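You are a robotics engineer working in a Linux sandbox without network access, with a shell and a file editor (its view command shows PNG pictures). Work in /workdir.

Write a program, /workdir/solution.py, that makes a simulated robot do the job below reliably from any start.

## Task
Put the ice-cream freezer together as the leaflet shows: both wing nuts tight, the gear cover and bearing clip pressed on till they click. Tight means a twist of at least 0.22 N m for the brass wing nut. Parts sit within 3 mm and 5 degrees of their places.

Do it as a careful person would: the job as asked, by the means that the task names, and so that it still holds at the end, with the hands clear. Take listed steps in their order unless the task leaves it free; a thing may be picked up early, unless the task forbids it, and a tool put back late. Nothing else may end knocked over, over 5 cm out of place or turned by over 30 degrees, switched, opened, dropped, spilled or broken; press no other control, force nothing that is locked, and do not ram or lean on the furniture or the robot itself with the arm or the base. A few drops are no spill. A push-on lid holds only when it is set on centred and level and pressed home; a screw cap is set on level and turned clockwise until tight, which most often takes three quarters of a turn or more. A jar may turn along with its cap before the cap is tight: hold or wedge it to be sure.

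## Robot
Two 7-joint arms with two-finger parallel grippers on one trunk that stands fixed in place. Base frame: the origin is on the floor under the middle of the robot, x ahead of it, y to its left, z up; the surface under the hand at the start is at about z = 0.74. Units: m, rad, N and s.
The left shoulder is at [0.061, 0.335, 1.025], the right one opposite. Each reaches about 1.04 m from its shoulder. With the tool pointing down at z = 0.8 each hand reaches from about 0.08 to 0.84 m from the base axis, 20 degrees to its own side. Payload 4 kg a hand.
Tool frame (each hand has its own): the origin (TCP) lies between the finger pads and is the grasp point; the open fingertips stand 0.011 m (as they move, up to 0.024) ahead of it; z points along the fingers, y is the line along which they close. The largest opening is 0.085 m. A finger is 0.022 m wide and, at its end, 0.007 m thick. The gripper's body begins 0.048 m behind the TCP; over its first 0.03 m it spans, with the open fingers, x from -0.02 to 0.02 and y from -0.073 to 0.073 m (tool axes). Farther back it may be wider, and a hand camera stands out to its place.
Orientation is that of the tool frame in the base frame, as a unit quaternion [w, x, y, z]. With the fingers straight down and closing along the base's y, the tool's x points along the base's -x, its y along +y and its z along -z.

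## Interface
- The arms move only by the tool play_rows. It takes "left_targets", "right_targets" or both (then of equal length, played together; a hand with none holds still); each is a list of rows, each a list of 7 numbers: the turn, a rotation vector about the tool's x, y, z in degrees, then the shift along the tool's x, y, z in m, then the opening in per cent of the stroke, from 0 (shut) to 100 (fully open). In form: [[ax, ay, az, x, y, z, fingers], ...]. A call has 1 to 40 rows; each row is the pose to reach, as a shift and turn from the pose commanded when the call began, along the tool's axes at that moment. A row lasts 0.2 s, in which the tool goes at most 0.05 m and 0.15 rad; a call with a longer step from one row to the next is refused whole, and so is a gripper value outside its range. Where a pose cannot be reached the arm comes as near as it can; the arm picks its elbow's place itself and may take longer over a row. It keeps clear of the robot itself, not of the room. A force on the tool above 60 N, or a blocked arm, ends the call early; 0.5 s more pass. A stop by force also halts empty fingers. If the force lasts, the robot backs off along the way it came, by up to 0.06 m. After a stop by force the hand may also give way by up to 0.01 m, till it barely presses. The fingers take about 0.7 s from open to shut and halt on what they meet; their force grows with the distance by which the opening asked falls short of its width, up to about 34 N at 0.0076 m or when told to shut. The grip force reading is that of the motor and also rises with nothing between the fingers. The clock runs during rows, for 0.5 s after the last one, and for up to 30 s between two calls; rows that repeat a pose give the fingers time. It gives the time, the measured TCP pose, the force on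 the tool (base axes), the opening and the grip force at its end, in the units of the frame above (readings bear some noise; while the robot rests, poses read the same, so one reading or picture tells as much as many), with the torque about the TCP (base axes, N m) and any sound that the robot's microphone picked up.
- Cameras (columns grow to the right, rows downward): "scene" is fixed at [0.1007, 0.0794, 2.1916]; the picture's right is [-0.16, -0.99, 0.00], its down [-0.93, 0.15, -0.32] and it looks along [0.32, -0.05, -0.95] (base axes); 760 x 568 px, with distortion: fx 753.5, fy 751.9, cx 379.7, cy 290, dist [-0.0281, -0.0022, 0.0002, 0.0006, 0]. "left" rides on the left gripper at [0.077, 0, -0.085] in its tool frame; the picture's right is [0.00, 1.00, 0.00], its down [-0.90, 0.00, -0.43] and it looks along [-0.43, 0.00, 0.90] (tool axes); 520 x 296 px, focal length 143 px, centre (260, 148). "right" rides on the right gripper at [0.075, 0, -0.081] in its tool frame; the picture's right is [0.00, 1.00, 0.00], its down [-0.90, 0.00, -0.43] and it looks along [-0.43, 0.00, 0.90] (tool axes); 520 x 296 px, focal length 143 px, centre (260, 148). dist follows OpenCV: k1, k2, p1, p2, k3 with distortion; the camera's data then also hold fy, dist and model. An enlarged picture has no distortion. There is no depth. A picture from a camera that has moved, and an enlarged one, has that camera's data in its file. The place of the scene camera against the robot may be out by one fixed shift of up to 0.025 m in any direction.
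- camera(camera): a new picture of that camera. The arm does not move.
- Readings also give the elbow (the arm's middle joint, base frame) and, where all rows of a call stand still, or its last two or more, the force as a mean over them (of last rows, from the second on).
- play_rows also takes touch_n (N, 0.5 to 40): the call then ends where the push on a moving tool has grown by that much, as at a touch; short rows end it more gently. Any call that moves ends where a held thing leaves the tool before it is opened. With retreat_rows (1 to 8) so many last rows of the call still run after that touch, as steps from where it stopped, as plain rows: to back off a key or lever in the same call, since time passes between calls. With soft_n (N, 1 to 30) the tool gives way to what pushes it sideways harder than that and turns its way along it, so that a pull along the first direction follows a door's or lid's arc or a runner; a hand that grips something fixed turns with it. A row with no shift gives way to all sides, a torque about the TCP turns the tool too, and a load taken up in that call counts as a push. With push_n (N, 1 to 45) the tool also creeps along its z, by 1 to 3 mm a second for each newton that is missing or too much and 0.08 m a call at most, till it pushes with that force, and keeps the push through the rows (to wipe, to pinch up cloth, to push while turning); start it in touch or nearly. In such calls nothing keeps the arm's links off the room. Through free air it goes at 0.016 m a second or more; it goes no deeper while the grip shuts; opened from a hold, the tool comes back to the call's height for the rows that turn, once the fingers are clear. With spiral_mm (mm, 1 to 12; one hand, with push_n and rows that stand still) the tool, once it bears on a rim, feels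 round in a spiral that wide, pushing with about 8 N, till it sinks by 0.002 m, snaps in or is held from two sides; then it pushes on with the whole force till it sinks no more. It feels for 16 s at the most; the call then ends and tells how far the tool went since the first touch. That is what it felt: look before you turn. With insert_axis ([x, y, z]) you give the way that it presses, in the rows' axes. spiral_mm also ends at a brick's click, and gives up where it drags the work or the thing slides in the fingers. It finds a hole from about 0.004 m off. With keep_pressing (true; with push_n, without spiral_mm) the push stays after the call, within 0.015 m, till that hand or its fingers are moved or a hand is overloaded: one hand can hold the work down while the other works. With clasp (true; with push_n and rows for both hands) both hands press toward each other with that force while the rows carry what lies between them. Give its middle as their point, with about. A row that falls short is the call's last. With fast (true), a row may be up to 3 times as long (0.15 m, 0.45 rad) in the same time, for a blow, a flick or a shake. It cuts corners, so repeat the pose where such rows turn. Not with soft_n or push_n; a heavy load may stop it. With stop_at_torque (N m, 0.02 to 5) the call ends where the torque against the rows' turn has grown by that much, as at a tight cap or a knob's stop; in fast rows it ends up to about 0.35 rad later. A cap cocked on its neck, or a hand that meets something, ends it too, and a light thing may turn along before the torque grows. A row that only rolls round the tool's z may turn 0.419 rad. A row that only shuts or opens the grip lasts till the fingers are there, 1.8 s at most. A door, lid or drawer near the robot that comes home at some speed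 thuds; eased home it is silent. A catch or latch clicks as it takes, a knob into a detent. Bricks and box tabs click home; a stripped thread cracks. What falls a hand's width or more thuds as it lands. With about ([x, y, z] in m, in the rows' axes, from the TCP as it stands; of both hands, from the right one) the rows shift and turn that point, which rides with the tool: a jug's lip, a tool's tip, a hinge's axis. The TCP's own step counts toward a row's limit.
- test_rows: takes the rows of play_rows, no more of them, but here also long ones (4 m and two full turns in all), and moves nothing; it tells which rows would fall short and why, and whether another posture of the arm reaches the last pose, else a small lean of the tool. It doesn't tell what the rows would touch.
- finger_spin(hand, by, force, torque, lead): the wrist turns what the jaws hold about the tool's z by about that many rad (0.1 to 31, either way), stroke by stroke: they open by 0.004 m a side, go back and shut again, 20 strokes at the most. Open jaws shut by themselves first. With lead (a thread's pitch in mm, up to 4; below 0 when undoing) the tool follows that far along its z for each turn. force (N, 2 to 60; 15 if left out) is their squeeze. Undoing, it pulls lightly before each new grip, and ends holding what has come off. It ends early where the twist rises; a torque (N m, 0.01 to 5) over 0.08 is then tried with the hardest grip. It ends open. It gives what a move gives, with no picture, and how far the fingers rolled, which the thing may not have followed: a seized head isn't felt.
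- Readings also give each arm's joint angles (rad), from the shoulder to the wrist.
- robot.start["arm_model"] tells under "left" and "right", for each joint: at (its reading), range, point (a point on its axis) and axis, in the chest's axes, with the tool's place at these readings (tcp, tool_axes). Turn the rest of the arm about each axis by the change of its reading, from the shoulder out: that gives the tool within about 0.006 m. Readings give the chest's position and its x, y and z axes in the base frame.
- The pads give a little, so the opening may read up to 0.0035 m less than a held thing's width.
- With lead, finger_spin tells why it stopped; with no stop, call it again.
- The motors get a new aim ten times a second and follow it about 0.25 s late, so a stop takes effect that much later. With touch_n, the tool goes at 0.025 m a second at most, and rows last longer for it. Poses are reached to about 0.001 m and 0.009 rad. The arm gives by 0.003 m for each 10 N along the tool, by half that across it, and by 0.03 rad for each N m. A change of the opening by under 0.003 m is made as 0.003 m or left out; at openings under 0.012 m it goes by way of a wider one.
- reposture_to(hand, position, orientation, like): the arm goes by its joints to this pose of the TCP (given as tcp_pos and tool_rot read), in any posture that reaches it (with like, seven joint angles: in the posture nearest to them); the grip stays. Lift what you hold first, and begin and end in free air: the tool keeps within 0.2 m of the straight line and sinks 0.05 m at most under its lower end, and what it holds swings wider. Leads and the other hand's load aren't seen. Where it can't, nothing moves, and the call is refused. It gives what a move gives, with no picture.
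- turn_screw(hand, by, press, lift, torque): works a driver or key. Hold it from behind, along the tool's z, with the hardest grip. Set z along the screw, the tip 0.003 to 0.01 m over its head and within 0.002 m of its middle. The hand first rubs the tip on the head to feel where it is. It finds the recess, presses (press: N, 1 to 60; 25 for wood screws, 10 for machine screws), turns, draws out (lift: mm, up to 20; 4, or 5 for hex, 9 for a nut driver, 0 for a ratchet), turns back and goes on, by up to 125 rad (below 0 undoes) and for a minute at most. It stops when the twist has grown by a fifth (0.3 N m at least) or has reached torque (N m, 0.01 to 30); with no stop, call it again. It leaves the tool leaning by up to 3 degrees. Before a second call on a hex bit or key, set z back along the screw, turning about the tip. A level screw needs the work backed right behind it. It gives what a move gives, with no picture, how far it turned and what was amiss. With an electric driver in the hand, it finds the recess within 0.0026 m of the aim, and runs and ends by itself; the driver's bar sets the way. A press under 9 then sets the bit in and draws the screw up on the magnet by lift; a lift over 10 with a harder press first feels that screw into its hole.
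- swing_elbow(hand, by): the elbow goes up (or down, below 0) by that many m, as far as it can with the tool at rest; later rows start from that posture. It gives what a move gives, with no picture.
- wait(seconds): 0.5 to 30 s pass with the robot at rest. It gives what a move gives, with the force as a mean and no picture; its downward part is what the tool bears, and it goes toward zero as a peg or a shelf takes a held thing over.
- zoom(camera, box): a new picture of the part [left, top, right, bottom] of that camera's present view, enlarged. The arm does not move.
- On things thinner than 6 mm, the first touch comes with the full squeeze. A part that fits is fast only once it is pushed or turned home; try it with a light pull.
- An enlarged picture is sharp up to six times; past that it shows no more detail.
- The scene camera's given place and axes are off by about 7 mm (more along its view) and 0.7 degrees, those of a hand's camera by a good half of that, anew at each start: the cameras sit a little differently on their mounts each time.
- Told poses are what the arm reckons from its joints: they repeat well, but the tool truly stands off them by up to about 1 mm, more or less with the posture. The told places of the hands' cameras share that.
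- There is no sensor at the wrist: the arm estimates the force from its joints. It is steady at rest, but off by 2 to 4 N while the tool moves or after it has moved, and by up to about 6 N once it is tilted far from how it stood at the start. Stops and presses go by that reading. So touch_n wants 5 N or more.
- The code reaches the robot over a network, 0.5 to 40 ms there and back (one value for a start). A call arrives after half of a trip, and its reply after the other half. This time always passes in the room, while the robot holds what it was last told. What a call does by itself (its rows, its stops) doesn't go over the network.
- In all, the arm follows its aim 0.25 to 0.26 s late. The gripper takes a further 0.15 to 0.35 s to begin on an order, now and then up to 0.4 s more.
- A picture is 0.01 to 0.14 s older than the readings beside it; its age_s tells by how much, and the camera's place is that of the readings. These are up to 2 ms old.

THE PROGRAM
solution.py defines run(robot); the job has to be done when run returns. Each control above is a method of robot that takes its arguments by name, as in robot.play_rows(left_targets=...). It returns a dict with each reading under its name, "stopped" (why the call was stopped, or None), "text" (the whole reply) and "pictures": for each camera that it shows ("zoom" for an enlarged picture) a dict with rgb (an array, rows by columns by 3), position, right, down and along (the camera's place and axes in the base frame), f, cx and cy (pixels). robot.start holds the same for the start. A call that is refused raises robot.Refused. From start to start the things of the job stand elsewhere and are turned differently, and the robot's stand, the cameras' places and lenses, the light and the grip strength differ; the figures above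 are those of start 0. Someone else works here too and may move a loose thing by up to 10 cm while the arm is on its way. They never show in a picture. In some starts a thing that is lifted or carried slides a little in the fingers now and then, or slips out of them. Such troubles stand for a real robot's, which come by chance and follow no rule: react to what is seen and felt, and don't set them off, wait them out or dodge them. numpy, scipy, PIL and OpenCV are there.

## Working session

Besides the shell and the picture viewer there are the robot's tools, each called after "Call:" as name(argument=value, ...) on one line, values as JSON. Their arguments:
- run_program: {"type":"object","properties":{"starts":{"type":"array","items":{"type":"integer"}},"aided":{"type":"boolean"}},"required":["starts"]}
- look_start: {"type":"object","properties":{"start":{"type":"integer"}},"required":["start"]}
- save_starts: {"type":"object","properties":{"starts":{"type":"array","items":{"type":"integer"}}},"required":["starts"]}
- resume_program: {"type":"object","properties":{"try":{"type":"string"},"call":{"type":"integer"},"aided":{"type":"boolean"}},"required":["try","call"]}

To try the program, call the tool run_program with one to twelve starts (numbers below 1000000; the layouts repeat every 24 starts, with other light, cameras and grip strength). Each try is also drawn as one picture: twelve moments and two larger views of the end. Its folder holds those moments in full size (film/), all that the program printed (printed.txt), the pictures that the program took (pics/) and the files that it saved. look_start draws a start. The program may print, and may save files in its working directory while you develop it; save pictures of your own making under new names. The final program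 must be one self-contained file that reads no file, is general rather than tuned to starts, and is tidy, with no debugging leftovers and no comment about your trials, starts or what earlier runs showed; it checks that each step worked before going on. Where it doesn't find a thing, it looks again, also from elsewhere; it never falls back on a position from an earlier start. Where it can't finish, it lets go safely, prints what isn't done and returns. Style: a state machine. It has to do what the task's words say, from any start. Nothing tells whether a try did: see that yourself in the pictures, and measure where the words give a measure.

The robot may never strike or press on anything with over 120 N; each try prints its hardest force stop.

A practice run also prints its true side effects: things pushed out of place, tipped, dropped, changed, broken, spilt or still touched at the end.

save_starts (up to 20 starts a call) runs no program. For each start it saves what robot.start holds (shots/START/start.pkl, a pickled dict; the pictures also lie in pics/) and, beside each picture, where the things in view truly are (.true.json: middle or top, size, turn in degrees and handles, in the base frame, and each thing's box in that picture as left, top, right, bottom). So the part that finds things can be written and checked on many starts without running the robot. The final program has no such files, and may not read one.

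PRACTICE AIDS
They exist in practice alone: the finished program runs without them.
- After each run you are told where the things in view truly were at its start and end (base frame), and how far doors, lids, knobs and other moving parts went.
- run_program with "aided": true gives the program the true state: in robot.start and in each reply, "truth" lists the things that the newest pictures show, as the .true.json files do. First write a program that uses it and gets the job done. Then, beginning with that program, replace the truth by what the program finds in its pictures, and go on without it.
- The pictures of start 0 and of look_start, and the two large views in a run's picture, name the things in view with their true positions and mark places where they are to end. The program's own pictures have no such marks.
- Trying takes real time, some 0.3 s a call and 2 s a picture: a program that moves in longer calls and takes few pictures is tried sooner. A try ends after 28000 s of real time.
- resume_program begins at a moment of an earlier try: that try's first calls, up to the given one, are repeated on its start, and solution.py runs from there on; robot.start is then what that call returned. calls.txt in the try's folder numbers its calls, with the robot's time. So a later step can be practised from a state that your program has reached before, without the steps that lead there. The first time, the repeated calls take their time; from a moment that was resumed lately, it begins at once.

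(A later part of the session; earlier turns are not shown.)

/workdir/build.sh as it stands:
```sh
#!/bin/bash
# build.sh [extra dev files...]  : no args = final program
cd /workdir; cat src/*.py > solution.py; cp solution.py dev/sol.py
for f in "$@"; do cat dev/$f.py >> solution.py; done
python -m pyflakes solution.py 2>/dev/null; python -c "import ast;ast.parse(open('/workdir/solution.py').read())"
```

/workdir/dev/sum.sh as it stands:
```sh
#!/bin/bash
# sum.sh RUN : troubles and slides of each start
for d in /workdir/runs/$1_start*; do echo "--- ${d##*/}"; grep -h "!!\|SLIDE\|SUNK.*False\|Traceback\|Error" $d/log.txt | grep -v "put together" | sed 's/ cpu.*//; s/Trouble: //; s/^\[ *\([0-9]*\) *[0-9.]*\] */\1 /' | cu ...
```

```bash
cd /workdir; ./build.sh hook; wc -l solution.py; cp -r src /tmp/src_028
```

```text
2087 solution.py
```

Call:
run_program(starts=[241,243,250,251,252,256,258,259,260,261,262,263])

```text
start 241: the program ran to its end; ended at 1261 s after 827 calls; force stops 0; side effects: none; picture: runs/028_start241/film.png
truly, at the start (base frame, m): wooden freezer tub middle [0.6, 0.03, 0.827], turned -90.0 degrees; cream cylinder middle [0.759, 0.172, 0.802], turned 95.0 degrees; dasher middle [0.559, 0.231, 0.82], turned 154.0 degrees; white scraper middle [0.731, 0.33, 0.804], turned -74.0 degrees; white scraper middle [0.712, 0.395, 0.804], turned 106.0 degrees; cylinder lid middle [0.541, 0.371, 0.749], turned -2.0 degrees; blue gear frame middle [0.627, -0.232, 0.76], turned 85.0 degrees; black spacer middle [0.437, 0.346, 0.753], turned -58.0 degrees; black spacer middle [0.47, 0.288, 0.753], turned 168.0 degrees; brass crown gear middle [0.44, 0.009, 0.751], turned 60.0 degrees; freezer crank middle [0.455, -0.225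, 0.751], turned 161.0 degrees; brass wing nut middle [0.47, -0.08, 0.751], turned -54.0 degrees; brass wing nut middle [0.766, -0.381, 0.751], turned -103.0 degrees; blue gear cover middle [0.761, -0.003, 0.754], turned -51.0 degrees; black bearing clip middle [0.846, -0.146, 0.75], turned -115.0 degrees
truly, at the end (base frame, m): wooden freezer tub middle [0.599, 0.031, 0.827], turned -93.0 degrees; cream cylinder middle [0.599, 0.03, 0.814], turned 4.0 degrees; dasher middle [0.599, 0.029, 0.836], turned 95.0 degrees; white scraper middle [0.597, 0.054, 0.82], turned 95.0 degrees; cylinder lid middle [0.599, 0.029, 0.88], turned -44.0 degrees; blue gear frame middle [0.635, 0.028, 0.911], turned -93.0 degrees; black spacer middle [0.594, -0.069, 0.878], turned 0.0 degrees; black spacer middle [0.605, 0.13, 0.878], turned 164.0 degrees; brass crown gear middle [0.599, 0.029, 0.91], turned -171.0 degrees; freezer crank middle [0.696, 0.025, 0.892], turned -93.0 degrees; brass wing nut middle [0.604, 0.129, 0.91], turned 41.0 degrees; brass wing nut middle [0.594, -0.068, 0.91], turned -98.0 degrees; blue gear cover middle [0.598, 0.03, 0.941], turned -130.0 degrees; black bearing clip middle [0.695, 0.025, 0.925], turned -94.0 degrees
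The freezer is put together.
left 0 t 1260.9

start 243: the program ran to its end; ended at 1083 s after 747 calls; force stops 0; side effects: none; picture: runs/028_start243/film.png
truly, at the start (base frame, m): wooden freezer tub middle [0.623, 0.1, 0.827], turned -95.0 degrees; cream cylinder middle [0.717, 0.301, 0.802], turned 108.0 degrees; dasher middle [0.567, 0.321, 0.82], turned 33.0 degrees; white scraper middle [0.731, 0.408, 0.804], turned -77.0 degrees; white scraper middle [0.715, 0.474, 0.804], turned 103.0 degrees; cylinder lid middle [0.506, 0.477, 0.749], turned -98.0 degrees; blue gear frame middle [0.691, -0.162, 0.76], turned -98.0 degrees; black spacer middle [0.452, 0.195, 0.753], turned 12.0 degrees; black spacer middle [0.445, 0.284, 0.753], turned -130.0 degrees; brass crown gear middle [0.468, 0.068, 0.751], turned -22.0 degrees; freezer crank middle [0.502, -0.195, 0.751], turned 143.0 degrees; brass wing nut middle [0.832, -0.128, 0.751], turned 155.0 degrees; brass wing nut middle [0.64, -0.442, 0.751], turned 23.0 degrees; blue gear cover middle [0.799, 0.163, 0.754], turned 161.0 degrees; black bearing clip middle [0.81, 0.0, 0.75], turned 111.0 degrees; drying stand middle [0.723, 0.441, 0.792], turned -77.0 degrees
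truly, at the end (base frame, m): wooden freezer tub middle [0.623, 0.1, 0.827], turned -95.0 degrees; cream cylinder middle [0.624, 0.101, 0.814], turned 87.0 degrees; dasher middle [0.625, 0.1, 0.836], turned 85.0 degrees; white scraper middle [0.627, 0.125, 0.82], turned 85.0 degrees; cylinder lid middle [0.624, 0.101, 0.88], turned -131.0 degrees; blue gear frame middle [0.659, 0.097, 0.911], turned -95.0 degrees; black spacer middle [0.614, 0.002, 0.878], turned -21.0 degrees; black spacer middle [0.632, 0.199, 0.878], turned -135.0 degrees; brass crown gear middle [0.625, 0.1, 0.91], turned 85.0 degrees; freezer crank middle [0.719, 0.092, 0.892], turned -95.0 degrees; brass wing nut middle [0.632, 0.199, 0.91], turned 104.0 degrees; brass wing nut middle [0.614, 0.001, 0.91], turned 71.0 degrees; blue gear cover middle [0.622, 0.101, 0.941], turned -174.0 degrees; black bearing clip middle [0.719, 0.092, 0.925], turned 85.0 degrees
The freezer is put together.
left 0 t 1083.3

start 250: the program ran to its end; ended at 1071 s after 755 calls; force stops 0; side effects: none; picture: runs/028_start250/film.png
truly, at the start (base frame, m): wooden freezer tub middle [0.576, 0.07, 0.827], turned -91.0 degrees; cream cylinder middle [0.764, 0.114, 0.802], turned 147.0 degrees; dasher middle [0.509, 0.287, 0.82], turned -62.0 degrees; white scraper middle [0.704, 0.279, 0.804], turned -74.0 degrees; white scraper middle [0.686, 0.345, 0.804], turned 106.0 degrees; cylinder lid middle [0.652, 0.457, 0.749], turned 44.0 degrees; blue gear frame middle [0.682, -0.193, 0.76], turned -94.0 degrees; black spacer middle [0.461, 0.505, 0.753], turned 130.0 degrees; black spacer middle [0.427, 0.151, 0.753], turned 180.0 degrees; brass crown gear middle [0.553,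 -0.096, 0.751], turned -105.0 degrees; freezer crank middle [0.457, -0.157, 0.751], turned 153.0 degrees; brass wing nut middle [0.845, -0.312, 0.751], turned 93.0 degrees; brass wing nut middle [0.7, -0.4, 0.751], turned 55.0 degrees; blue gear cover middle [0.811, -0.034, 0.754], turned 179.0 degrees; black bearing clip middle [0.553, -0.211, 0.75], turned -167.0 degrees
truly, at the end (base frame, m): wooden freezer tub middle [0.576, 0.07, 0.827], turned -92.0 degrees; cream cylinder middle [0.576, 0.07, 0.814], turned 163.0 degrees; dasher middle [0.577, 0.069, 0.836], turned -91.0 degrees; white scraper middle [0.577, 0.044, 0.82], turned -91.0 degrees; cylinder lid middle [0.576, 0.07, 0.88], turned -3.0 degrees; blue gear frame middle [0.612, 0.069, 0.911], turned -92.0 degrees; black spacer middle [0.579, 0.169, 0.878], turned 83.0 degrees; black spacer middle [0.572, -0.029, 0.878], turned 103.0 degrees; brass crown gear middle [0.577, 0.069, 0.91], turned -91.0 degrees; freezer crank middle [0.674, 0.067, 0.892], turned -92.0 degrees; brass wing nut middle [0.579, 0.169, 0.91], turned 104.0 degrees; brass wing nut middle [0.573, -0.029, 0.91], turned 85.0 degrees; blue gear cover middle [0.575, 0.07, 0.941], turned -154.0 degrees; black bearing clip middle [0.672, 0.067, 0.925], turned -92.0 degrees
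The freezer is put together.
left 0 t 1070.8

start 251: the program ran to its end; ended at 1352 s after 888 calls; force stops 0; side effects: none; picture: runs/028_start251/film.png
truly, at the start (base frame, m): wooden freezer tub middle [0.627, 0.102, 0.827], turned -87.0 degrees; cream cylinder middle [0.772, 0.333, 0.802], turned -15.0 degrees; dasher middle [0.529, 0.345, 0.82], turned -22.0 degrees; white scraper middle [0.643, 0.484, 0.804], turned -117.0 degrees; white scraper middle [0.674, 0.544, 0.804], turned 63.0 degrees; cylinder lid middle [0.529, 0.541, 0.749], turned 19.0 degrees; blue gear frame middle [0.797, -0.244, 0.76], turned -85.0 degrees; black spacer middle [0.425, 0.496, 0.753], turned 151.0 degrees; black spacer middle [0.766, 0.232, 0.753], turned -84.0 degrees; brass crown gear middle [0.623, -0.15, 0.751], turned -111.0 degrees; freezer crank middle [0.465, -0.149, 0.751], turned 163.0 degrees; brass wing nut middle [0.49, 0.026, 0.751], turned -62.0 degrees; brass wing nut middle [0.577, -0.231, 0.751], turned -82.0 degrees; blue gear cover middle [0.791, 0.121, 0.754], turned -88.0 degrees; black bearing clip middle [0.64, -0.31, 0.75], turned -22.0 degrees
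truly, at the end (base frame, m): wooden freezer tub middle [0.628, 0.102, 0.827], turned -88.0 degrees; cream cylinder middle [0.628, 0.102, 0.814], turned -87.0 degrees; dasher middle [0.629, 0.102, 0.836], turned -88.0 degrees; white scraper middle [0.629, 0.127, 0.82], turned 92.0 degrees; white scraper middle [0.63, 0.077, 0.82], turned -88.0 degrees; cylinder lid middle [0.628, 0.102, 0.88], turned -28.0 degrees; blue gear frame middle [0.664, 0.104, 0.911], turned -88.0 degrees; black spacer middle [0.623, 0.201, 0.878], turned 109.0 degrees; black spacer middle [0.632, 0.003, 0.878], turned -96.0 degrees; brass crown gear middle [0.63, 0.102, 0.91], turned -90.0 degrees; freezer crank middle [0.724, 0.106, 0.892], turned -88.0 degrees; brass wing nut middle [0.623, 0.201, 0.91], turned 52.0 degrees; brass wing nut middle [0.632, 0.003, 0.91], turned -89.0 degrees; blue gear cover middle [0.627, 0.102, 0.941], turned -83.0 degrees; black bearing clip middle [0.724, 0.106, 0.925], turned -87.0 degrees; drying stand middle [0.658, 0.514, 0.792], turned -117.0 degrees
The freezer is put together.
left 0 t 1351.7

start 252: the program ran to its end; ended at 1138 s after 780 calls; force stops 0; side effects: none; picture: runs/028_start252/film.png
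truly, at the start (base frame, m): wooden freezer tub middle [0.652, 0.086, 0.827], turned 16.0 degrees; cream cylinder middle [0.74, 0.297, 0.802], turned 29.0 degrees; dasher middle [0.524, 0.276, 0.82], turned -85.0 degrees; white scraper middle [0.743, 0.416, 0.804], turned -88.0 degrees; white scraper middle [0.74, 0.484, 0.804], turned 92.0 degrees; cylinder lid middle [0.603, 0.435, 0.749], turned -99.0 degrees; blue gear frame middle [0.685, -0.178, 0.76], turned -91.0 degrees; black spacer middle [0.406, 0.212, 0.753], turned -2.0 degrees; black spacer middle [0.486, 0.479, 0.753], turned -19.0 degrees; brass crown gear middle [0.704, -0.393, 0.751], turned 77.0 degrees; freezer crank middle [0.545, -0.221, 0.751], turned 153.0 degrees; brass wing nut middle [0.627, -0.424, 0.751], turned -42.0 degrees; brass wing nut middle [0.851, -0.247, 0.751], turned 26.0 degrees; blue gear cover middle [0.821, -0.152, 0.754], turned 110.0 degrees; black bearing clip middle [0.54, -0.386, 0.75], turned 134.0 degrees
truly, at the end (base frame, m): wooden freezer tub middle [0.651, 0.087, 0.827], turned 58.0 degrees; cream cylinder middle [0.651, 0.087, 0.814], turned 22.0 degrees; dasher middle [0.652, 0.086, 0.836], turned -122.0 degrees; white scraper middle [0.665, 0.108, 0.82], turned 58.0 degrees; cylinder lid middle [0.651, 0.086, 0.88], turned -131.0 degrees; blue gear frame middle [0.62, 0.106, 0.911], turned 58.0 degrees; black spacer middle [0.6, 0.003, 0.878], turned -33.0 degrees; black spacer middle [0.704, 0.172, 0.878], turned -52.0 degrees; brass crown gear middle [0.652, 0.086, 0.91], turned 148.0 degrees; freezer crank middle [0.567, 0.139, 0.892], turned 58.0 degrees; brass wing nut middle [0.599, 0.003, 0.91], turned -96.0 degrees; brass wing nut middle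 [0.703, 0.172, 0.91], turned 27.0 degrees; blue gear cover middle [0.651, 0.086, 0.941], turned 123.0 degrees; black bearing clip middle [0.569, 0.137, 0.925], turned 59.0 degrees
The freezer is put together.
left 0 t 1137.9

start 256: the program ran to its end; ended at 1182 s after 544 calls; force stops 0; side effects: none; picture: runs/028_start256/film.png
truly, at the start (base frame, m): wooden freezer tub middle [0.559, -0.006, 0.827], turned 177.0 degrees; cream cylinder middle [0.807, 0.271, 0.802], turned -26.0 degrees; dasher middle [0.634, 0.149, 0.82], turned 177.0 degrees; white scraper middle [0.645, 0.23, 0.804], turned -85.0 degrees; white scraper middle [0.639, 0.297, 0.804], turned 95.0 degrees; cylinder lid middle [0.522, 0.293, 0.749], turned -157.0 degrees; blue gear frame middle [0.858, -0.42, 0.76], turned -61.0 degrees; black spacer middle [0.748, -0.101, 0.753], turned 32.0 degrees; black spacer middle [0.62, 0.375, 0.753], turned 50.0 degrees; brass crown gear middle [0.561, -0.167, 0.751], turned -84.0 degrees; freezer crank middle [0.53, -0.338, 0.751], turned 169.0 degrees; brass wing nut middle [0.443, -0.151, 0.751], turned -30.0 degrees; brass wing nut middle [0.611, -0.464, 0.751], turned 82.0 degrees; blue gear cover middle [0.709, -0.19, 0.754], turned 148.0 degrees; black bearing clip middle [0.799, -0.212, 0.75], turned 126.0 degrees; drying stand middle [0.642, 0.263, 0.792], turned -85.0 degrees
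truly, at the end (base frame, m): wooden freezer tub middle [0.542, -0.015, 0.827], turned 178.0 degrees; cream cylinder middle [0.962, 0.327, 0.786], turned -85.0 degrees; dasher middle [0.634, 0.149, 0.82], turned 177.0 degrees; white scraper middle [0.645, 0.23, 0.804], turned -85.0 degrees; white scraper middle [0.639, 0.297, 0.804], turned 95.0 degrees; cylinder lid middle [0.522, 0.293, 0.749], turned -157.0 degrees; blue gear frame middle [0.858, -0.42, 0.76], turned -61.0 degrees; black spacer middle [0.748, -0.101, 0.753], turned 32.0 degrees; black spacer middle [0.62, 0.375, 0.753], turned 50.0 degrees; brass crown gear middle [0.561, -0.167, 0.751], turned -84.0 degrees; freezer crank middle [0.53, -0.338, 0.751], turned 169.0 degrees; brass wing nut middle [0.443, -0.151, 0.751], turned -30.0 degrees; brass wing nut middle [0.611, -0.464, 0.751], turned 82.0 degrees; blue gear cover middle [0.709, -0.19, 0.754], turned 148.0 degrees; black bearing clip middle [0.799, -0.212, 0.75], turned 126.0 degrees; drying stand middle [0.642, 0.263, 0.792], turned -85.0 degrees
Not done: cream cylinder, dasher, scraper, scraper, lid, spacer, spacer, gear frame, wing nut, wing nut, crown gear, crank, gear cover, bearing clip
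left 14 t 1182.0

start 258: the program ran to its end; ended at 1843 s after 1125 calls; force stops 0; side effects: none; picture: runs/028_start258/film.png
truly, at the start (base frame, m): wooden freezer tub middle [0.621, 0.1, 0.827], turned -89.0 degrees; cream cylinder middle [0.778, 0.128, 0.802], turned -8.0 degrees; dasher middle [0.449, 0.148, 0.82], turned 72.0 degrees; white scraper middle [0.766, 0.34, 0.804], turned -98.0 degrees; white scraper middle [0.774, 0.407, 0.804], turned 82.0 degrees; cylinder lid middle [0.616, 0.324, 0.749], turned 54.0 degrees; blue gear frame middle [0.754, -0.382, 0.76], turned 116.0 degrees; black spacer middle [0.515, 0.429, 0.753], turned 138.0 degrees; black spacer middle [0.517, 0.288, 0.753], turned 98.0 degrees; brass crown gear middle [0.461, -0.268, 0.751], turned 112.0 degrees; freezer crank middle [0.449, -0.136, 0.751], turned 160.0 degrees; brass wing nut middle [0.623, -0.122, 0.751], turned 102.0 degrees; brass wing nut middle [0.866, -0.155, 0.751], turned 119.0 degrees; blue gear cover middle [0.721, -0.103, 0.754], turned 1.0 degrees; black bearing clip middle [0.499, 0.056, 0.75], turned -8.0 degrees
truly, at the end (base frame, m): wooden freezer tub middle [0.621, 0.102, 0.827], turned -88.0 degrees; cream cylinder middle [0.621, 0.103, 0.814], turned -48.0 degrees; dasher middle [0.62, 0.103, 0.836], turned 112.0 degrees; cylinder lid middle [0.62, 0.102, 0.88], turned 42.0 degrees; blue gear frame middle [0.658, 0.104, 0.911], turned -88.0 degrees; black spacer middle [0.617, 0.201, 0.878], turned 121.0 degrees; black spacer middle [0.625, 0.003, 0.878], turned 60.0 degrees; brass crown gear middle [0.62, 0.102, 0.91], turned 112.0 degrees; freezer crank middle [0.718, 0.106, 0.892], turned -88.0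 degrees; brass wing nut middle [0.625, 0.003, 0.91], turned 41.0 degrees; brass wing nut middle [0.617, 0.201, 0.91], turned 110.0 degrees; blue gear cover middle [0.621, 0.102, 0.941], turned 19.0 degrees; black bearing clip middle [0.718, 0.106, 0.925], turned 93.0 degrees
The freezer is put together.
left 0 t 1843.4

start 259: the program ran to its end; ended at 1513 s after 953 calls; force stops 0; side effects: none; picture: runs/028_start259/film.png
truly, at the start (base frame, m): wooden freezer tub middle [0.58, 0.064, 0.827], turned -90.0 degrees; cream cylinder middle [0.744, 0.222, 0.802], turned -99.0 degrees; dasher middle [0.456, 0.269, 0.82], turned -126.0 degrees; white scraper middle [0.705, 0.356, 0.804], turned -90.0 degrees; white scraper middle [0.705, 0.424, 0.804], turned 90.0 degrees; cylinder lid middle [0.497, 0.403, 0.749], turned -85.0 degrees; blue gear frame middle [0.676, -0.203, 0.76], turned -92.0 degrees; black spacer middle [0.44, 0.125, 0.753], turned 66.0 degrees; black spacer middle [0.667, 0.543, 0.753], turned -8.0 degrees; brass crown gear middle [0.803, 0.09, 0.751], turned 110.0 degrees; freezer crank middle [0.466, -0.195, 0.751], turned 150.0 degrees; brass wing nut middle [0.603, -0.433, 0.751], turned -34.0 degrees; brass wing nut middle [0.762, -0.396, 0.751], turned 126.0 degrees; blue gear cover middle [0.867, -0.312, 0.754], turned 18.0 degrees; black bearing clip middle [0.577, -0.194, 0.75], turned -94.0 degrees
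truly, at the end (base frame, m): wooden freezer tub middle [0.58, 0.067, 0.827], turned -90.0 degrees; cream cylinder middle [0.58, 0.068, 0.814], turned -85.0 degrees; dasher middle [0.581, 0.067, 0.836], turned -92.0 degrees; white scraper middle [0.58, 0.042, 0.82], turned -92.0 degrees; cylinder lid middle [0.58, 0.067, 0.88], turned -121.0 degrees; blue gear frame middle [0.616, 0.067, 0.911], turned -90.0 degrees; black spacer middle [0.579, 0.166, 0.878], turned 120.0 degrees; black spacer middle [0.58, -0.032, 0.878], turned -53.0 degrees; brass crown gear middle [0.581, 0.067, 0.91], turned 87.0 degrees; freezer crank middle [0.677, 0.067, 0.892], turned -90.0 degrees; brass wing nut middle [0.58, -0.032, 0.91], turned -86.0 degrees; brass wing nut middle [0.58, 0.166, 0.91], turned 72.0 degrees; blue gear cover middle [0.579, 0.067, 0.941], turned 59.0 degrees; black bearing clip middle [0.676, 0.067, 0.925], turned -90.0 degrees; drying stand middle [0.706, 0.39, 0.792], turned -91.0 degrees
The freezer is put together.
left 0 t 1513.0

start 260: the program ran to its end; ended at 1147 s after 779 calls; force stops 0; side effects: none; picture: runs/028_start260/film.png
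truly, at the start (base frame, m): wooden freezer tub middle [0.657, -0.027, 0.827], turned -87.0 degrees; cream cylinder middle [0.837, 0.19, 0.802], turned 63.0 degrees; dasher middle [0.686, 0.178, 0.82], turned -68.0 degrees; white scraper middle [0.74, 0.286, 0.804], turned -87.0 degrees; white scraper middle [0.737, 0.354, 0.804], turned 93.0 degrees; cylinder lid middle [0.612, 0.316, 0.749], turned -87.0 degrees; blue gear frame middle [0.85, -0.477, 0.76], turned -78.0 degrees; black spacer middle [0.548, 0.15, 0.753], turned 130.0 degrees; black spacer middle [0.51, 0.32, 0.753], turned -118.0 degrees; brass crown gear middle [0.51, -0.051, 0.751], turned -4.0 degrees; freezer crank middle [0.525, -0.252, 0.751], turned 161.0 degrees; brass wing nut middle [0.637, -0.343, 0.751], turned -91.0 degrees; brass wing nut middle [0.617, -0.461, 0.751], turned -73.0 degrees; blue gear cover middle [0.708, -0.252, 0.754], turned 156.0 degrees; black bearing clip middle [0.788, -0.042, 0.75], turned -132.0 degrees
truly, at the end (base frame, m): wooden freezer tub middle [0.63, 0.008, 0.827], turned -77.0 degrees; cream cylinder middle [0.63, 0.008, 0.814], turned 25.0 degrees; dasher middle [0.63, 0.007, 0.836], turned -80.0 degrees; white scraper middle [0.634, -0.018, 0.82], turned -80.0 degrees; cylinder lid middle [0.63, 0.007, 0.88], turned -123.0 degrees; blue gear frame middle [0.665, 0.016, 0.911], turned -77.0 degrees; black spacer middle [0.652, -0.088, 0.878], turned 74.0 degrees; black spacer middle [0.606, 0.105, 0.878], turned -149.0 degrees; brass crown gear middle [0.631, 0.006, 0.91], turned -78.0 degrees; freezer crank middle [0.724, 0.03, 0.892], turned -77.0 degrees; brass wing nut middle [0.607, 0.104, 0.91], turned -76.0 degrees; brass wing nut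 middle [0.653, -0.088, 0.91], turned -91.0 degrees; blue gear cover middle [0.629, 0.008, 0.941], turned -176.0 degrees; black bearing clip middle [0.724, 0.03, 0.925], turned -76.0 degrees
The freezer is put together.
left 0 t 1146.8

start 261: the program ran to its end; ended at 1301 s after 836 calls; force stops 0; side effects: none; picture: runs/028_start261/film.png
truly, at the start (base frame, m): wooden freezer tub middle [0.6, 0.08, 0.827], turned -90.0 degrees; cream cylinder middle [0.651, 0.28, 0.802], turned -178.0 degrees; dasher middle [0.444, 0.217, 0.82], turned 176.0 degrees; white scraper middle [0.689, 0.389, 0.804], turned -88.0 degrees; white scraper middle [0.686, 0.457, 0.804], turned 92.0 degrees; cylinder lid middle [0.517, 0.391, 0.749], turned -115.0 degrees; blue gear frame middle [0.667, -0.182, 0.76], turned -75.0 degrees; black spacer middle [0.797, 0.347, 0.753], turned 172.0 degrees; black spacer middle [0.454, 0.011, 0.753], turned -84.0 degrees; brass crown gear middle [0.741, 0.139, 0.751], turned 89.0 degrees; freezer crank middle [0.491, -0.171, 0.751], turned 165.0 degrees; brass wing nut middle [0.774, -0.354, 0.751], turned -136.0 degrees; brass wing nut middle [0.531, -0.395, 0.751], turned -30.0 degrees; blue gear cover middle [0.756, 0.006, 0.754], turned 2.0 degrees; black bearing clip middle [0.672, -0.371, 0.75], turned 9.0 degrees; drying stand middle [0.688, 0.423, 0.792], turned -88.0 degrees
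truly, at the end (base frame, m): wooden freezer tub middle [0.601, 0.079, 0.827], turned -90.0 degrees; cream cylinder middle [0.601, 0.079, 0.814], turned 166.0 degrees; dasher middle [0.601, 0.078, 0.836], turned 89.0 degrees; white scraper middle [0.602, 0.103, 0.82], turned 89.0 degrees; white scraper middle [0.601, 0.053, 0.82], turned -91.0 degrees; cylinder lid middle [0.601, 0.079, 0.88], turned -113.0 degrees; blue gear frame middle [0.637, 0.079, 0.911], turned -90.0 degrees; black spacer middle [0.602, 0.178, 0.878], turned 157.0 degrees; black spacer middle [0.6, -0.019, 0.878], turned -129.0 degrees; brass crown gear middle [0.602, 0.078, 0.91], turned 90.0 degrees; freezer crank middle [0.698, 0.078, 0.892], turned -90.0 degrees; brass wing nut middle [0.601, 0.178, 0.91], turned -71.0 degrees; brass wing nut middle [0.6, -0.02, 0.91], turned -86.0 degrees; blue gear cover middle [0.6, 0.079, 0.941], turned -29.0 degrees; black bearing clip middle [0.697, 0.078, 0.925], turned 90.0 degrees; drying stand middle [0.688, 0.423, 0.792], turned -88.0 degrees
The freezer is put together.
left 0 t 1301.1

start 262: the program ran to its end; ended at 1250 s after 803 calls; force stops 0; side effects: none; picture: runs/028_start262/film.png
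truly, at the start (base frame, m): wooden freezer tub middle [0.659, 0.083, 0.827], turned 6.0 degrees; cream cylinder middle [0.78, 0.296, 0.802], turned -155.0 degrees; dasher middle [0.619, 0.263, 0.82], turned -165.0 degrees; white scraper middle [0.755, 0.411, 0.804], turned -111.0 degrees; white scraper middle [0.779, 0.474, 0.804], turned 69.0 degrees; cylinder lid middle [0.508, 0.457, 0.749], turned -109.0 degrees; blue gear frame middle [0.667, -0.188, 0.76], turned -111.0 degrees; black spacer middle [0.627, 0.426, 0.753], turned -124.0 degrees; black spacer middle [0.446, 0.062, 0.753], turned 140.0 degrees; brass crown gear middle [0.444, 0.141, 0.751], turned -155.0 degrees; freezer crank middle [0.475, -0.174, 0.751], turned 157.0 degrees; brass wing nut middle [0.457, -0.371, 0.751], turned -119.0 degrees; brass wing nut middle [0.72, -0.401, 0.751], turned 157.0 degrees; blue gear cover middle [0.797, -0.081, 0.754], turned -93.0 degrees; black bearing clip middle [0.573, -0.412, 0.75], turned -107.0 degrees
truly, at the end (base frame, m): wooden freezer tub middle [0.657, 0.086, 0.827], turned 63.0 degrees; cream cylinder middle [0.657, 0.085, 0.814], turned 101.0 degrees; dasher middle [0.658, 0.085, 0.836], turned -120.0 degrees; white scraper middle [0.646, 0.063, 0.82], turned -120.0 degrees; cylinder lid middle [0.658, 0.085, 0.88], turned -152.0 degrees; blue gear frame middle [0.624, 0.103, 0.911], turned 63.0 degrees; black spacer middle [0.702, 0.173, 0.878], turned -146.0 degrees; black spacer middle [0.611, -0.002, 0.878], turned 123.0 degrees; brass crown gear middle [0.658, 0.085, 0.91], turned -116.0 degrees; freezer crank middle [0.569, 0.131, 0.892], turned 63.0 degrees; brass wing nut middle [0.702, 0.174, 0.91], turned -137.0 degrees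; brass wing nut middle [0.611, -0.002, 0.91], turned 87.0 degrees; blue gear cover middle [0.657, 0.086, 0.941], turned -73.0 degrees; black bearing clip middle [0.571, 0.13, 0.925], turned 62.0 degrees
The freezer is put together.
left 0 t 1250.1

start 263: the program ran to its end; ended at 1775 s after 1072 calls; force stops 0; side effects: none; picture: runs/028_start263/film.png
truly, at the start (base frame, m): wooden freezer tub middle [0.65, 0.034, 0.827], turned -91.0 degrees; cream cylinder middle [0.831, 0.015, 0.802], turned 57.0 degrees; dasher middle [0.622, 0.258, 0.82], turned -104.0 degrees; white scraper middle [0.733, 0.391, 0.804], turned -69.0 degrees; white scraper middle [0.709, 0.454, 0.804], turned 111.0 degrees; cylinder lid middle [0.843, 0.209, 0.749], turned -151.0 degrees; blue gear frame middle [0.774, -0.27, 0.76], turned -84.0 degrees; black spacer middle [0.6, 0.45, 0.753], turned -8.0 degrees; black spacer middle [0.819, 0.453, 0.753], turned -37.0 degrees; brass crown gear middle [0.603, -0.253, 0.751], turned -91.0 degrees; freezer crank middle [0.51, -0.207, 0.751], turned 166.0 degrees; brass wing nut middle [0.495, -0.091, 0.751], turned -169.0 degrees; brass wing nut middle [0.666, -0.492, 0.751], turned -134.0 degrees; blue gear cover middle [0.784, -0.175, 0.754], turned -83.0 degrees; black bearing clip middle [0.608, -0.356, 0.75], turned -96.0 degrees
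truly, at the end (base frame, m): wooden freezer tub middle [0.649, 0.042, 0.827], turned -90.0 degrees; cream cylinder middle [0.649, 0.041, 0.814], turned 83.0 degrees; dasher middle [0.65, 0.042, 0.836], turned -89.0 degrees; white scraper middle [0.65, 0.016, 0.82], turned -89.0 degrees; white scraper middle [0.649, 0.067, 0.82], turned 91.0 degrees; cylinder lid middle [0.649, 0.041, 0.88], turned -166.0 degrees; blue gear frame middle [0.686, 0.041, 0.911], turned -90.0 degrees; black spacer middle [0.65, 0.141, 0.878], turned -64.0 degrees; black spacer middle [0.648, -0.057, 0.878], turned -52.0 degrees; brass crown gear middle [0.65, 0.042, 0.91], turned -179.0 degrees; freezer crank middle [0.745, 0.041, 0.892], turned -90.0 degrees; brass wing nut middle [0.65, 0.141, 0.91], turned -129.0 degrees; brass wing nut middle [0.649, -0.057, 0.91], turned -98.0 degrees; blue gear cover middle [0.649, 0.042, 0.941], turned -68.0 degrees; black bearing clip middle [0.746, 0.041, 0.925], turned 89.0 degrees
The freezer is put together.
left 0 t 1774.6
```

```bash
cd /workdir; dev/sum.sh 028 2>&1 | cut -c1-200 | head -90
```

```text
--- 028_start241
95 SLIDE dasher (0.1 -0.3 0.4 0.3 -0.0 -5.0) 
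122 !! the scraper has slipped out of the fingers
827 !! left 0 t 1260.9
--- 028_start243
747 !! left 0 t 1083.3
--- 028_start250
755 !! left 0 t 1070.8
--- 028_start251
303 !! the gear cover has slipped out of the fingers
713 !! the crank has slipped out of the fingers
762 SLIDE crank (-1.3 -1.9 -13.2 -1.3 -5.1 2.1) 
764 SUNK crank False 21.4 off (-0.5 -0.1)
852 SUNK bearing clip False 7.7 off (0.5 0.1)
888 !! left 0 t 1351.7
--- 028_start252
780 !! left 0 t 1137.9
--- 028_start256
64 !! the cream cylinder is not where it was
108 !! the cream cylinder has slipped out of the fingers
243 !! the cream cylinder was not found
544 !! Not done: cream cylinder, dasher, scraper, scraper, lid, spacer, spacer, gear frame, wing nut, wing nut, crown gear, crank,
544 !! left 14 t 1182.0
--- 028_start258
324 !! the gear frame has slipped out of the fingers
367 !! the right arm could not reach its goal
419 !! the right arm was stopped: stopped in row 2 (right hand): the arm was blocked; the commanded pose is now the measured one
422 SLIDE gear frame (2.9 2.0 -4.9 -5.4 -1.7 0.5) 
469 !! the right arm could not reach its goal
520 !! the gear frame has slipped out of the fingers
984 SUNK crown gear False 14.7 off (2.6 -0.3)
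991 SLIDE crown gear (-1.4 1.1 0.6 4.3 3.9 0.3) 
1125 !! left 0 t 1843.4
--- 028_start259
298 !! the gear frame is not where it was
386 SLIDE wing nut (-0.9 -0.3 -4.1 0.7 -0.2 0.5) 
515 !! the wing nut has slipped out of the fingers
756 !! the crank has slipped out of the fingers
832 !! the gear cover has slipped out of the fingers
953 !! left 0 t 1513.0
--- 028_start260
178 SLIDE scraper (0.3 -0.9 -0.6 0.6 2.6 -2.0) 
285 SLIDE spacer (-0.2 -0.1 -8.1 0.2 -0.1 -0.0) 
316 SLIDE bearing clip (-0.2 -0.2 -2.6 0.1 -0.0 0.0) 
378 SLIDE wing nut (-0.3 -0.4 -5.7 0.4 0.8 -0.2) 
779 !! left 0 t 1146.8
--- 028_start261
95 SLIDE dasher (-0.3 -0.8 -2.6 0.1 0.4 -2.1) 
201 !! the lid has slipped out of the fingers
402 SLIDE gear frame (-2.5 0.2 -1.8 -5.6 0.4 0.2) 
836 !! left 0 t 1301.1
--- 028_start262
803 !! left 0 t 1250.1
--- 028_start263
93 !! the cream cylinder has slipped out of the fingers
200 !! the scraper has slipped out of the fingers
287 !! the scraper cannot be turned upright
288 !! the scraper has slipped out of the fingers
420 !! the spacer has slipped out of the fingers
843 !! the crown gear has slipped out of the fingers
922 !! the crank has slipped out of the fingers
970 SLIDE crank (0.0 0.4 -8.2 2.5 7.0 -0.2) 
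1072 !! left 0 t 1774.6
```

View /workdir/runs/028_start256/film.png

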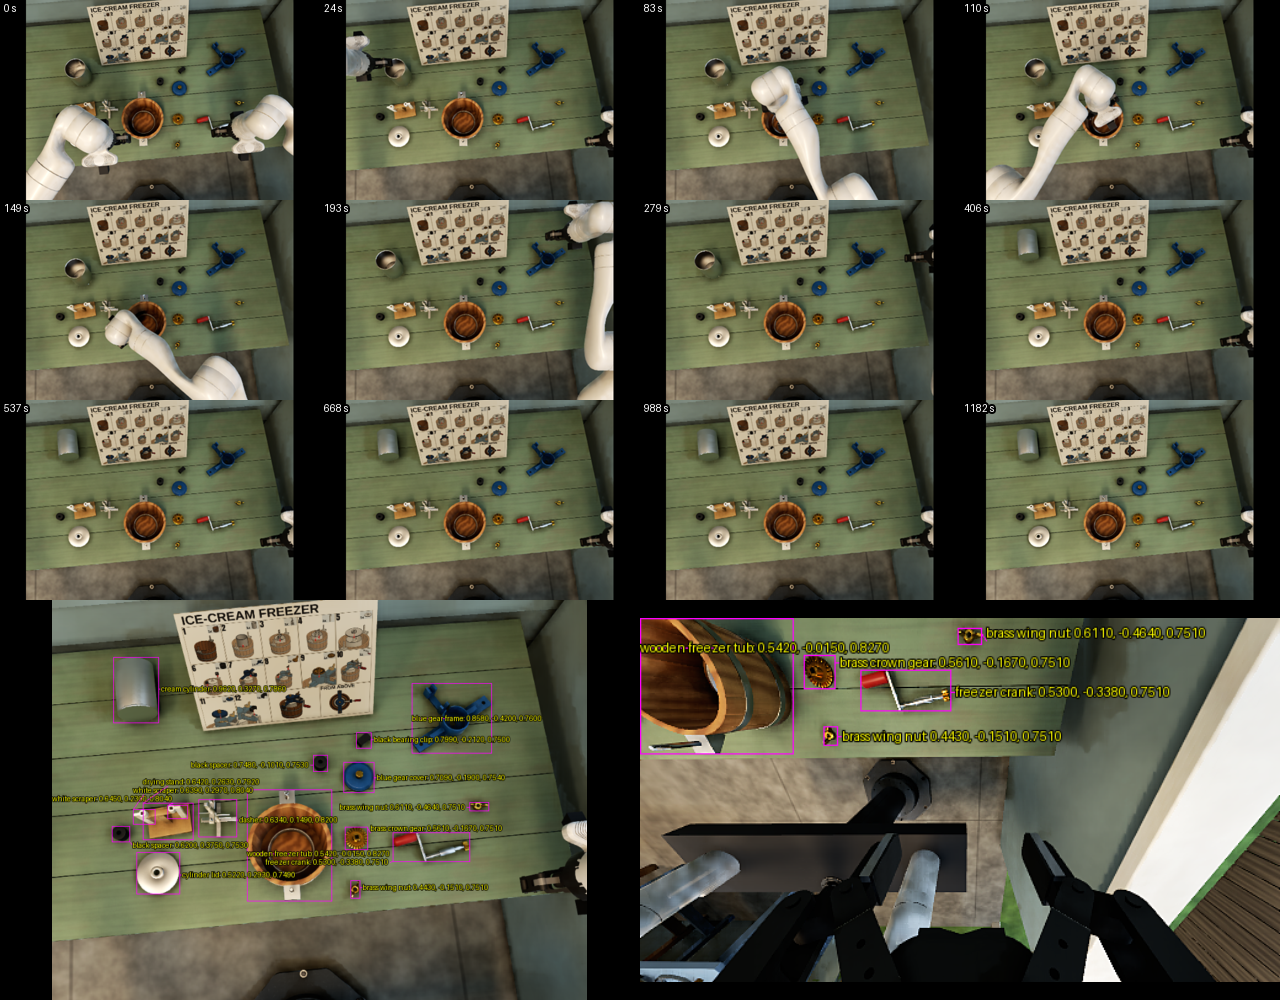

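```bash
cd /workdir; python3 dev/lg.py 028_start256 56 112 "" 210 | grep -v "LOCATE" | grep -v "FIT.*\(spacer\|nut\|clip\|gear\|crank\|lid\|dasher\|stand\|scraper\)" | cut -c1-210 | head -90
```

```text
56 r 2r  (504.9 54.9 856.1 42.5 -0.2 -1.6) e(1.0 -0.4 0) F(4 2 1) Tz0.05 w11.1 J63,-8,1306  
56 == slide_tub cream cylinder
57 r 32r  (488.0 43.4 859.7 43.1 -0.6 -1.3) e(-1.3 4.5 3.6) F(3 6 4) Tz0.57 w10.5 J60,-8,1322  
58 r 2r  (487.5 44.2 858.7 43.1 -0.5 -1.9) e(-0.5 0.8 -1.0) F(2 1 -1) Tz0.07 w30.9 J60,-9,1321  
59 r 9r  (505.6 -49.6 970.4 42.2 -0.4 0.1) e(2.7 -7.7 -4.6) F(1 1 1) Tz-0.28 w30.9 J72,3,1375  
60 r 2r  (502.7 -41.6 974.4 43.0 -0.3 -2.0) e(-0.2 0.3 -0.6) F(2 0 1) Tz-0.18 w30.9 J72,1,1376  
61 FIT#21 tub [24] share 0.71 d(-1.2 1.8 0 0) (542.4 -14.4 740.0 -2.1) 
61 FIT#22 tub [24] share 0.68 d(-0.4 0 0 0 0 21.3) (542.0 -14.3 740.0 -1.9) 
61 == choose cream cylinder
61 PLAN left  cream cylinder cost 1.1 (782.1 305.5 864.3 30.0 -10.0 0) -> (562.1 25.1 876.3 -31.9 -10.0 0) cpu 0.1
61 == approach cream cylinder
62 r 17r  (401.1 -449.9 1080.2 0.1 -0.1 0) e(1.1 0.1 0.2) F(2 1 1) Tz0.02 w30.9 J80,20,1442  
63 l 19r  (780.4 303.1 903.8 29.8 -9.6 -0.1) e(-1.7 -2.4 -1.2) F(0 1 0) Tz-0.09 w20.8 J78,-26,1228  
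64 FIT#23 cream cylinder [25] share 0.17 d(1.4 -15.7 0 0) (809.1 253.8 740.0 0) 
64 !! Trouble: the cream cylinder is not where it was
64 == recover cream cylinder
65 l 2r  (780.5 303.5 903.5 29.8 -9.6 0.1) e(0.1 0.4 -0.3) F(0 1 0) Tz-0.10 w20.8 J78,-26,1228  
66 l 8r  (780.4 303.1 1009.8 30.1 -11.6 -1.4) e(-0.1 -0.4 -0.2) F(1 1 1) Tz-0.29 w20.8 J92,-29,1243  
67 l reposture_to {position: [0.4, 0.45, 1.08], orientation: [0, 1.0, 0, 0], like: [-0.33, 0.15, 0, 1.55, 0, 1.4, 0.33]} (400.1 450.4 1080.1 0.1 0.1 0.1)  F(1 2 1) Tz-0.11 w20.8 J80,20,1442  
67 == survey cream cylinder
68 l 5r  (486.2 391.7 1100.3 -0.2 0 0.1) e(0.1 -0.7 0.3) F(-1 2 -1) Tz-0.09 w85.3 J86,8,1429  
70 l 12r  (776.7 392.8 1099.5 0 -20.0 -0.2) e(-0.1 0.4 -0.5) F(0 2 2) Tz-0.24 w85.3 J85,6,1309  
72 l 8r  (777.8 212.8 1100.9 0 -20.0 -0.2) e(0.2 0.5 0.9) F(-1 2 0) Tz-0.36 w85.3 J88,-10,1294  
74 l 8r  (799.2 22.6 1098.8 2.9 -32.4 -5.9) e(0.5 -0.6 -1.2) F(0 2 1) Tz-0.36 w85.3 J73,-27,1280  
76 l 8r  (636.6 -26.6 1100.6 -0.1 -19.9 -0.2) e(-0.2 1.0 0.6) F(2 2 -0) Tz-0.20 w85.3 J83,-35,1339  
78 l 7r  (486.2 32.4 1100.4 -0.1 -0.2 0) e(0.1 0 0.4) F(1 1 1) Tz-0.07 w85.3 J93,-35,1392  
80 l 8r  (485.4 213.1 1101.2 0.3 0.2 0.1) e(-0.7 0.7 1.2) F(0 0 1) Tz-0.08 w85.3 J87,-15,1426  
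82 l 11r  (400.9 450.0 1079.8 -0.2 0.1 0.1) e(0.9 0 -0.2) F(0 1 0) Tz0.04 w85.3 J80,22,1442  
83 r 5r  (480.8 -390.2 1099.6 0 0.3 0) e(0.1 -0.4 -0.4) F(1 -2 0) Tz0.10 w85.3 J87,8,1430  
85 r 12r  (774.5 -389.9 1101.3 0 -20.0 -0.1) e(-0.7 -0.1 1.3) F(2 0 1) Tz-0.06 w85.3 J85,6,1312  
87 r 8r  (775.7 -209.8 1100.3 0 -20.0 -0.1) e(0.5 0 0.3) F(2 0 1) Tz-0.13 w85.3 J88,-10,1296  
89 r 8r  (799.8 -18.3 1101.1 -2.9 -32.9 6.7) e(-0.8 0.7 1.1) F(2 -0 0) Tz-0.12 w85.3 J72,-26,1282  
91 r 8r  (635.1 29.9 1100.2 -0.2 -20.2 0.3) e(-0.1 -0.3 0.2) F(3 -1 1) Tz0.05 w85.3 J83,-35,1339  
93 r 7r  (480.4 -29.8 1101.0 0) e(-0.3 0 1.0) F(2 -0 0) Tz0.00 w85.3 J93,-34,1393  
95 r 8r  (481.0 -210.2 1100.6 0 0.1 -0.1) e(0.3 -0.4 0.6) F(2 2 1) Tz-0.12 w85.3 J87,-14,1427  
96 FIT#24 tub [38, 31, 39] share 0.69 d(0.3 -0.3 0 0 0 0.2) (542.7 -14.7 740.0 -1.7) 
96 FIT#25 tub [38, 31, 39] share 0.64 d(-0.3 -0.4 0 0 0 42.0) (542.2 -14.8 740.0 -1.7) 
96 FIT#29 cream cylinder [27, 28] share 0.68 d(0 0 0 0) (851.0 310.3 740.0 0) 
96 FIT#30 cream cylinder [] share 0.00 d(0 0 0 0) (-62.5 0 786.0 0 90.0 0) 
96 == choose cream cylinder
96 PLAN left  cream cylinder cost 2.0 (831.8 269.9 865.1 -15.0 -20.0 0) -> (505.1 -39.0 877.1 -46.7 -20.0 0) cpu 0.1
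96 == approach cream cylinder
97 r 11r  (400.7 -450.6 1080.2 0 0.2 -0.1) e(0.7 -0.6 0.2) F(2 -0 2) Tz0.09 w85.3 J81,22,1442  
98 l 21r  (831.9 269.4 905.8 -15.2 -20.1 0) e(0.1 -0.5 0.8) F(-1 1 2) Tz-0.22 w21.6 J62,16,1244  
99 FIT#59 cream cylinder [40] share 0.58 d(-0.9 0.3 0 0) (850.1 310.6 740.0 0) 
99 FIT#60 cream cylinder [40] share 0.59 d(0 0 0 0 0 60.0) (850.1 310.6 740.0 60.0) 
99 FIT#61 cream cylinder [40] share 0.29 d(0 -56.8 34.3 -72.3) (821.9 253.8 786.0 72.3 90.0 0) 
100 l 2r  (831.6 270.6 898.7 -15.2 -20.1 0) e(0.7 0.4 -0.3) F(-0 1 2) Tz-0.20 w21.6 J61,16,1243  
101 FIT#62 cream cylinder [41] share 0.60 d(0.3 -0.4 0 0) (850.5 310.3 740.0 0) 
101 == grasp cream cylinder
102 l 6r t (830.9 269.5 873.1 -14.5 -20.1 0) e(-0.3 -0.4 0) F(-0 2 2) Tz-0.18 w21.6 J57,16,1237  
103 l 3r t (831.4 269.9 865.0 -15.1 -20.1 0) e(0.2 0 -0.1) F(-1 2 3) Tz-0.19 w21.6 J56,16,1234  
104 l 2r  (831.2 270.4 865.0 -15.0 -20.0 -0.2) e(-0.2 0.5 0) F(-1 2 2) Tz-0.26 w4.8 J56,16,1234  
105 FIT#63 cream cylinder [42] share 0.53 d(-4.6 0.7 0 0) (845.8 311.0 740.0 0) 
105 == lift cream cylinder
106 l 3r  (831.0 269.5 871.5 -15.0 -20.0 -0.3) e(-0.2 -0.9 -0.5) F(-0 2 -3) Tz-0.40 w4.8 J57,16,1236  
107 l 4r  (831.6 270.6 891.1 -15.1 -19.9 0) e(0.4 0.2 1.1) F(0 1 -3) Tz-0.36 w4.8 J60,16,1240  
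107 == aim cream cylinder
108 l 22r  (831.9 270.9 996.1 -15.1 -19.9 0.3) e(317.3 207.7 -78.9) F(1 1 1) Tz-0.09 w0 J78,14,1244 the held thing left the tool
108 !! Trouble: the cream cylinder has slipped out of the fingers
108 == recover cream cylinder
109 l 2r  (831.9 270.9 996.1 -15.1 -19.9 0.3) e(0.3 0.3 105.0) F(0 1 1) Tz-0.09 w20.8 J78,14,1244  
110 l 2r  (831.8 270.8 1010.7 -15.1 -20.5 0.4) e(-0.1 -0.1 0.7) F(-1 2 1) Tz-0.45 w20.8 J80,13,1246  
111 l reposture_to {position: [0.4, 0.45, 1.08], orientation: [0, 1.0, 0, 0], like: [-0.33, 0.15, 0, 1.55, 0, 1.4, 0.33]} (399.7 450.5 1080.3 -0.2 -0.2 0.2)  F(1 1 1) Tz-0.05 w20.8 J80,20,1443  
111 == survey cream cylinder
112 l 4r  (395.9 511.9 1099.3 0.1 0.3 -0.2) e(-0.2 -0.5 -0.7) F(0 1 1) Tz-0.09 w84.8 J85,30,1440  
```

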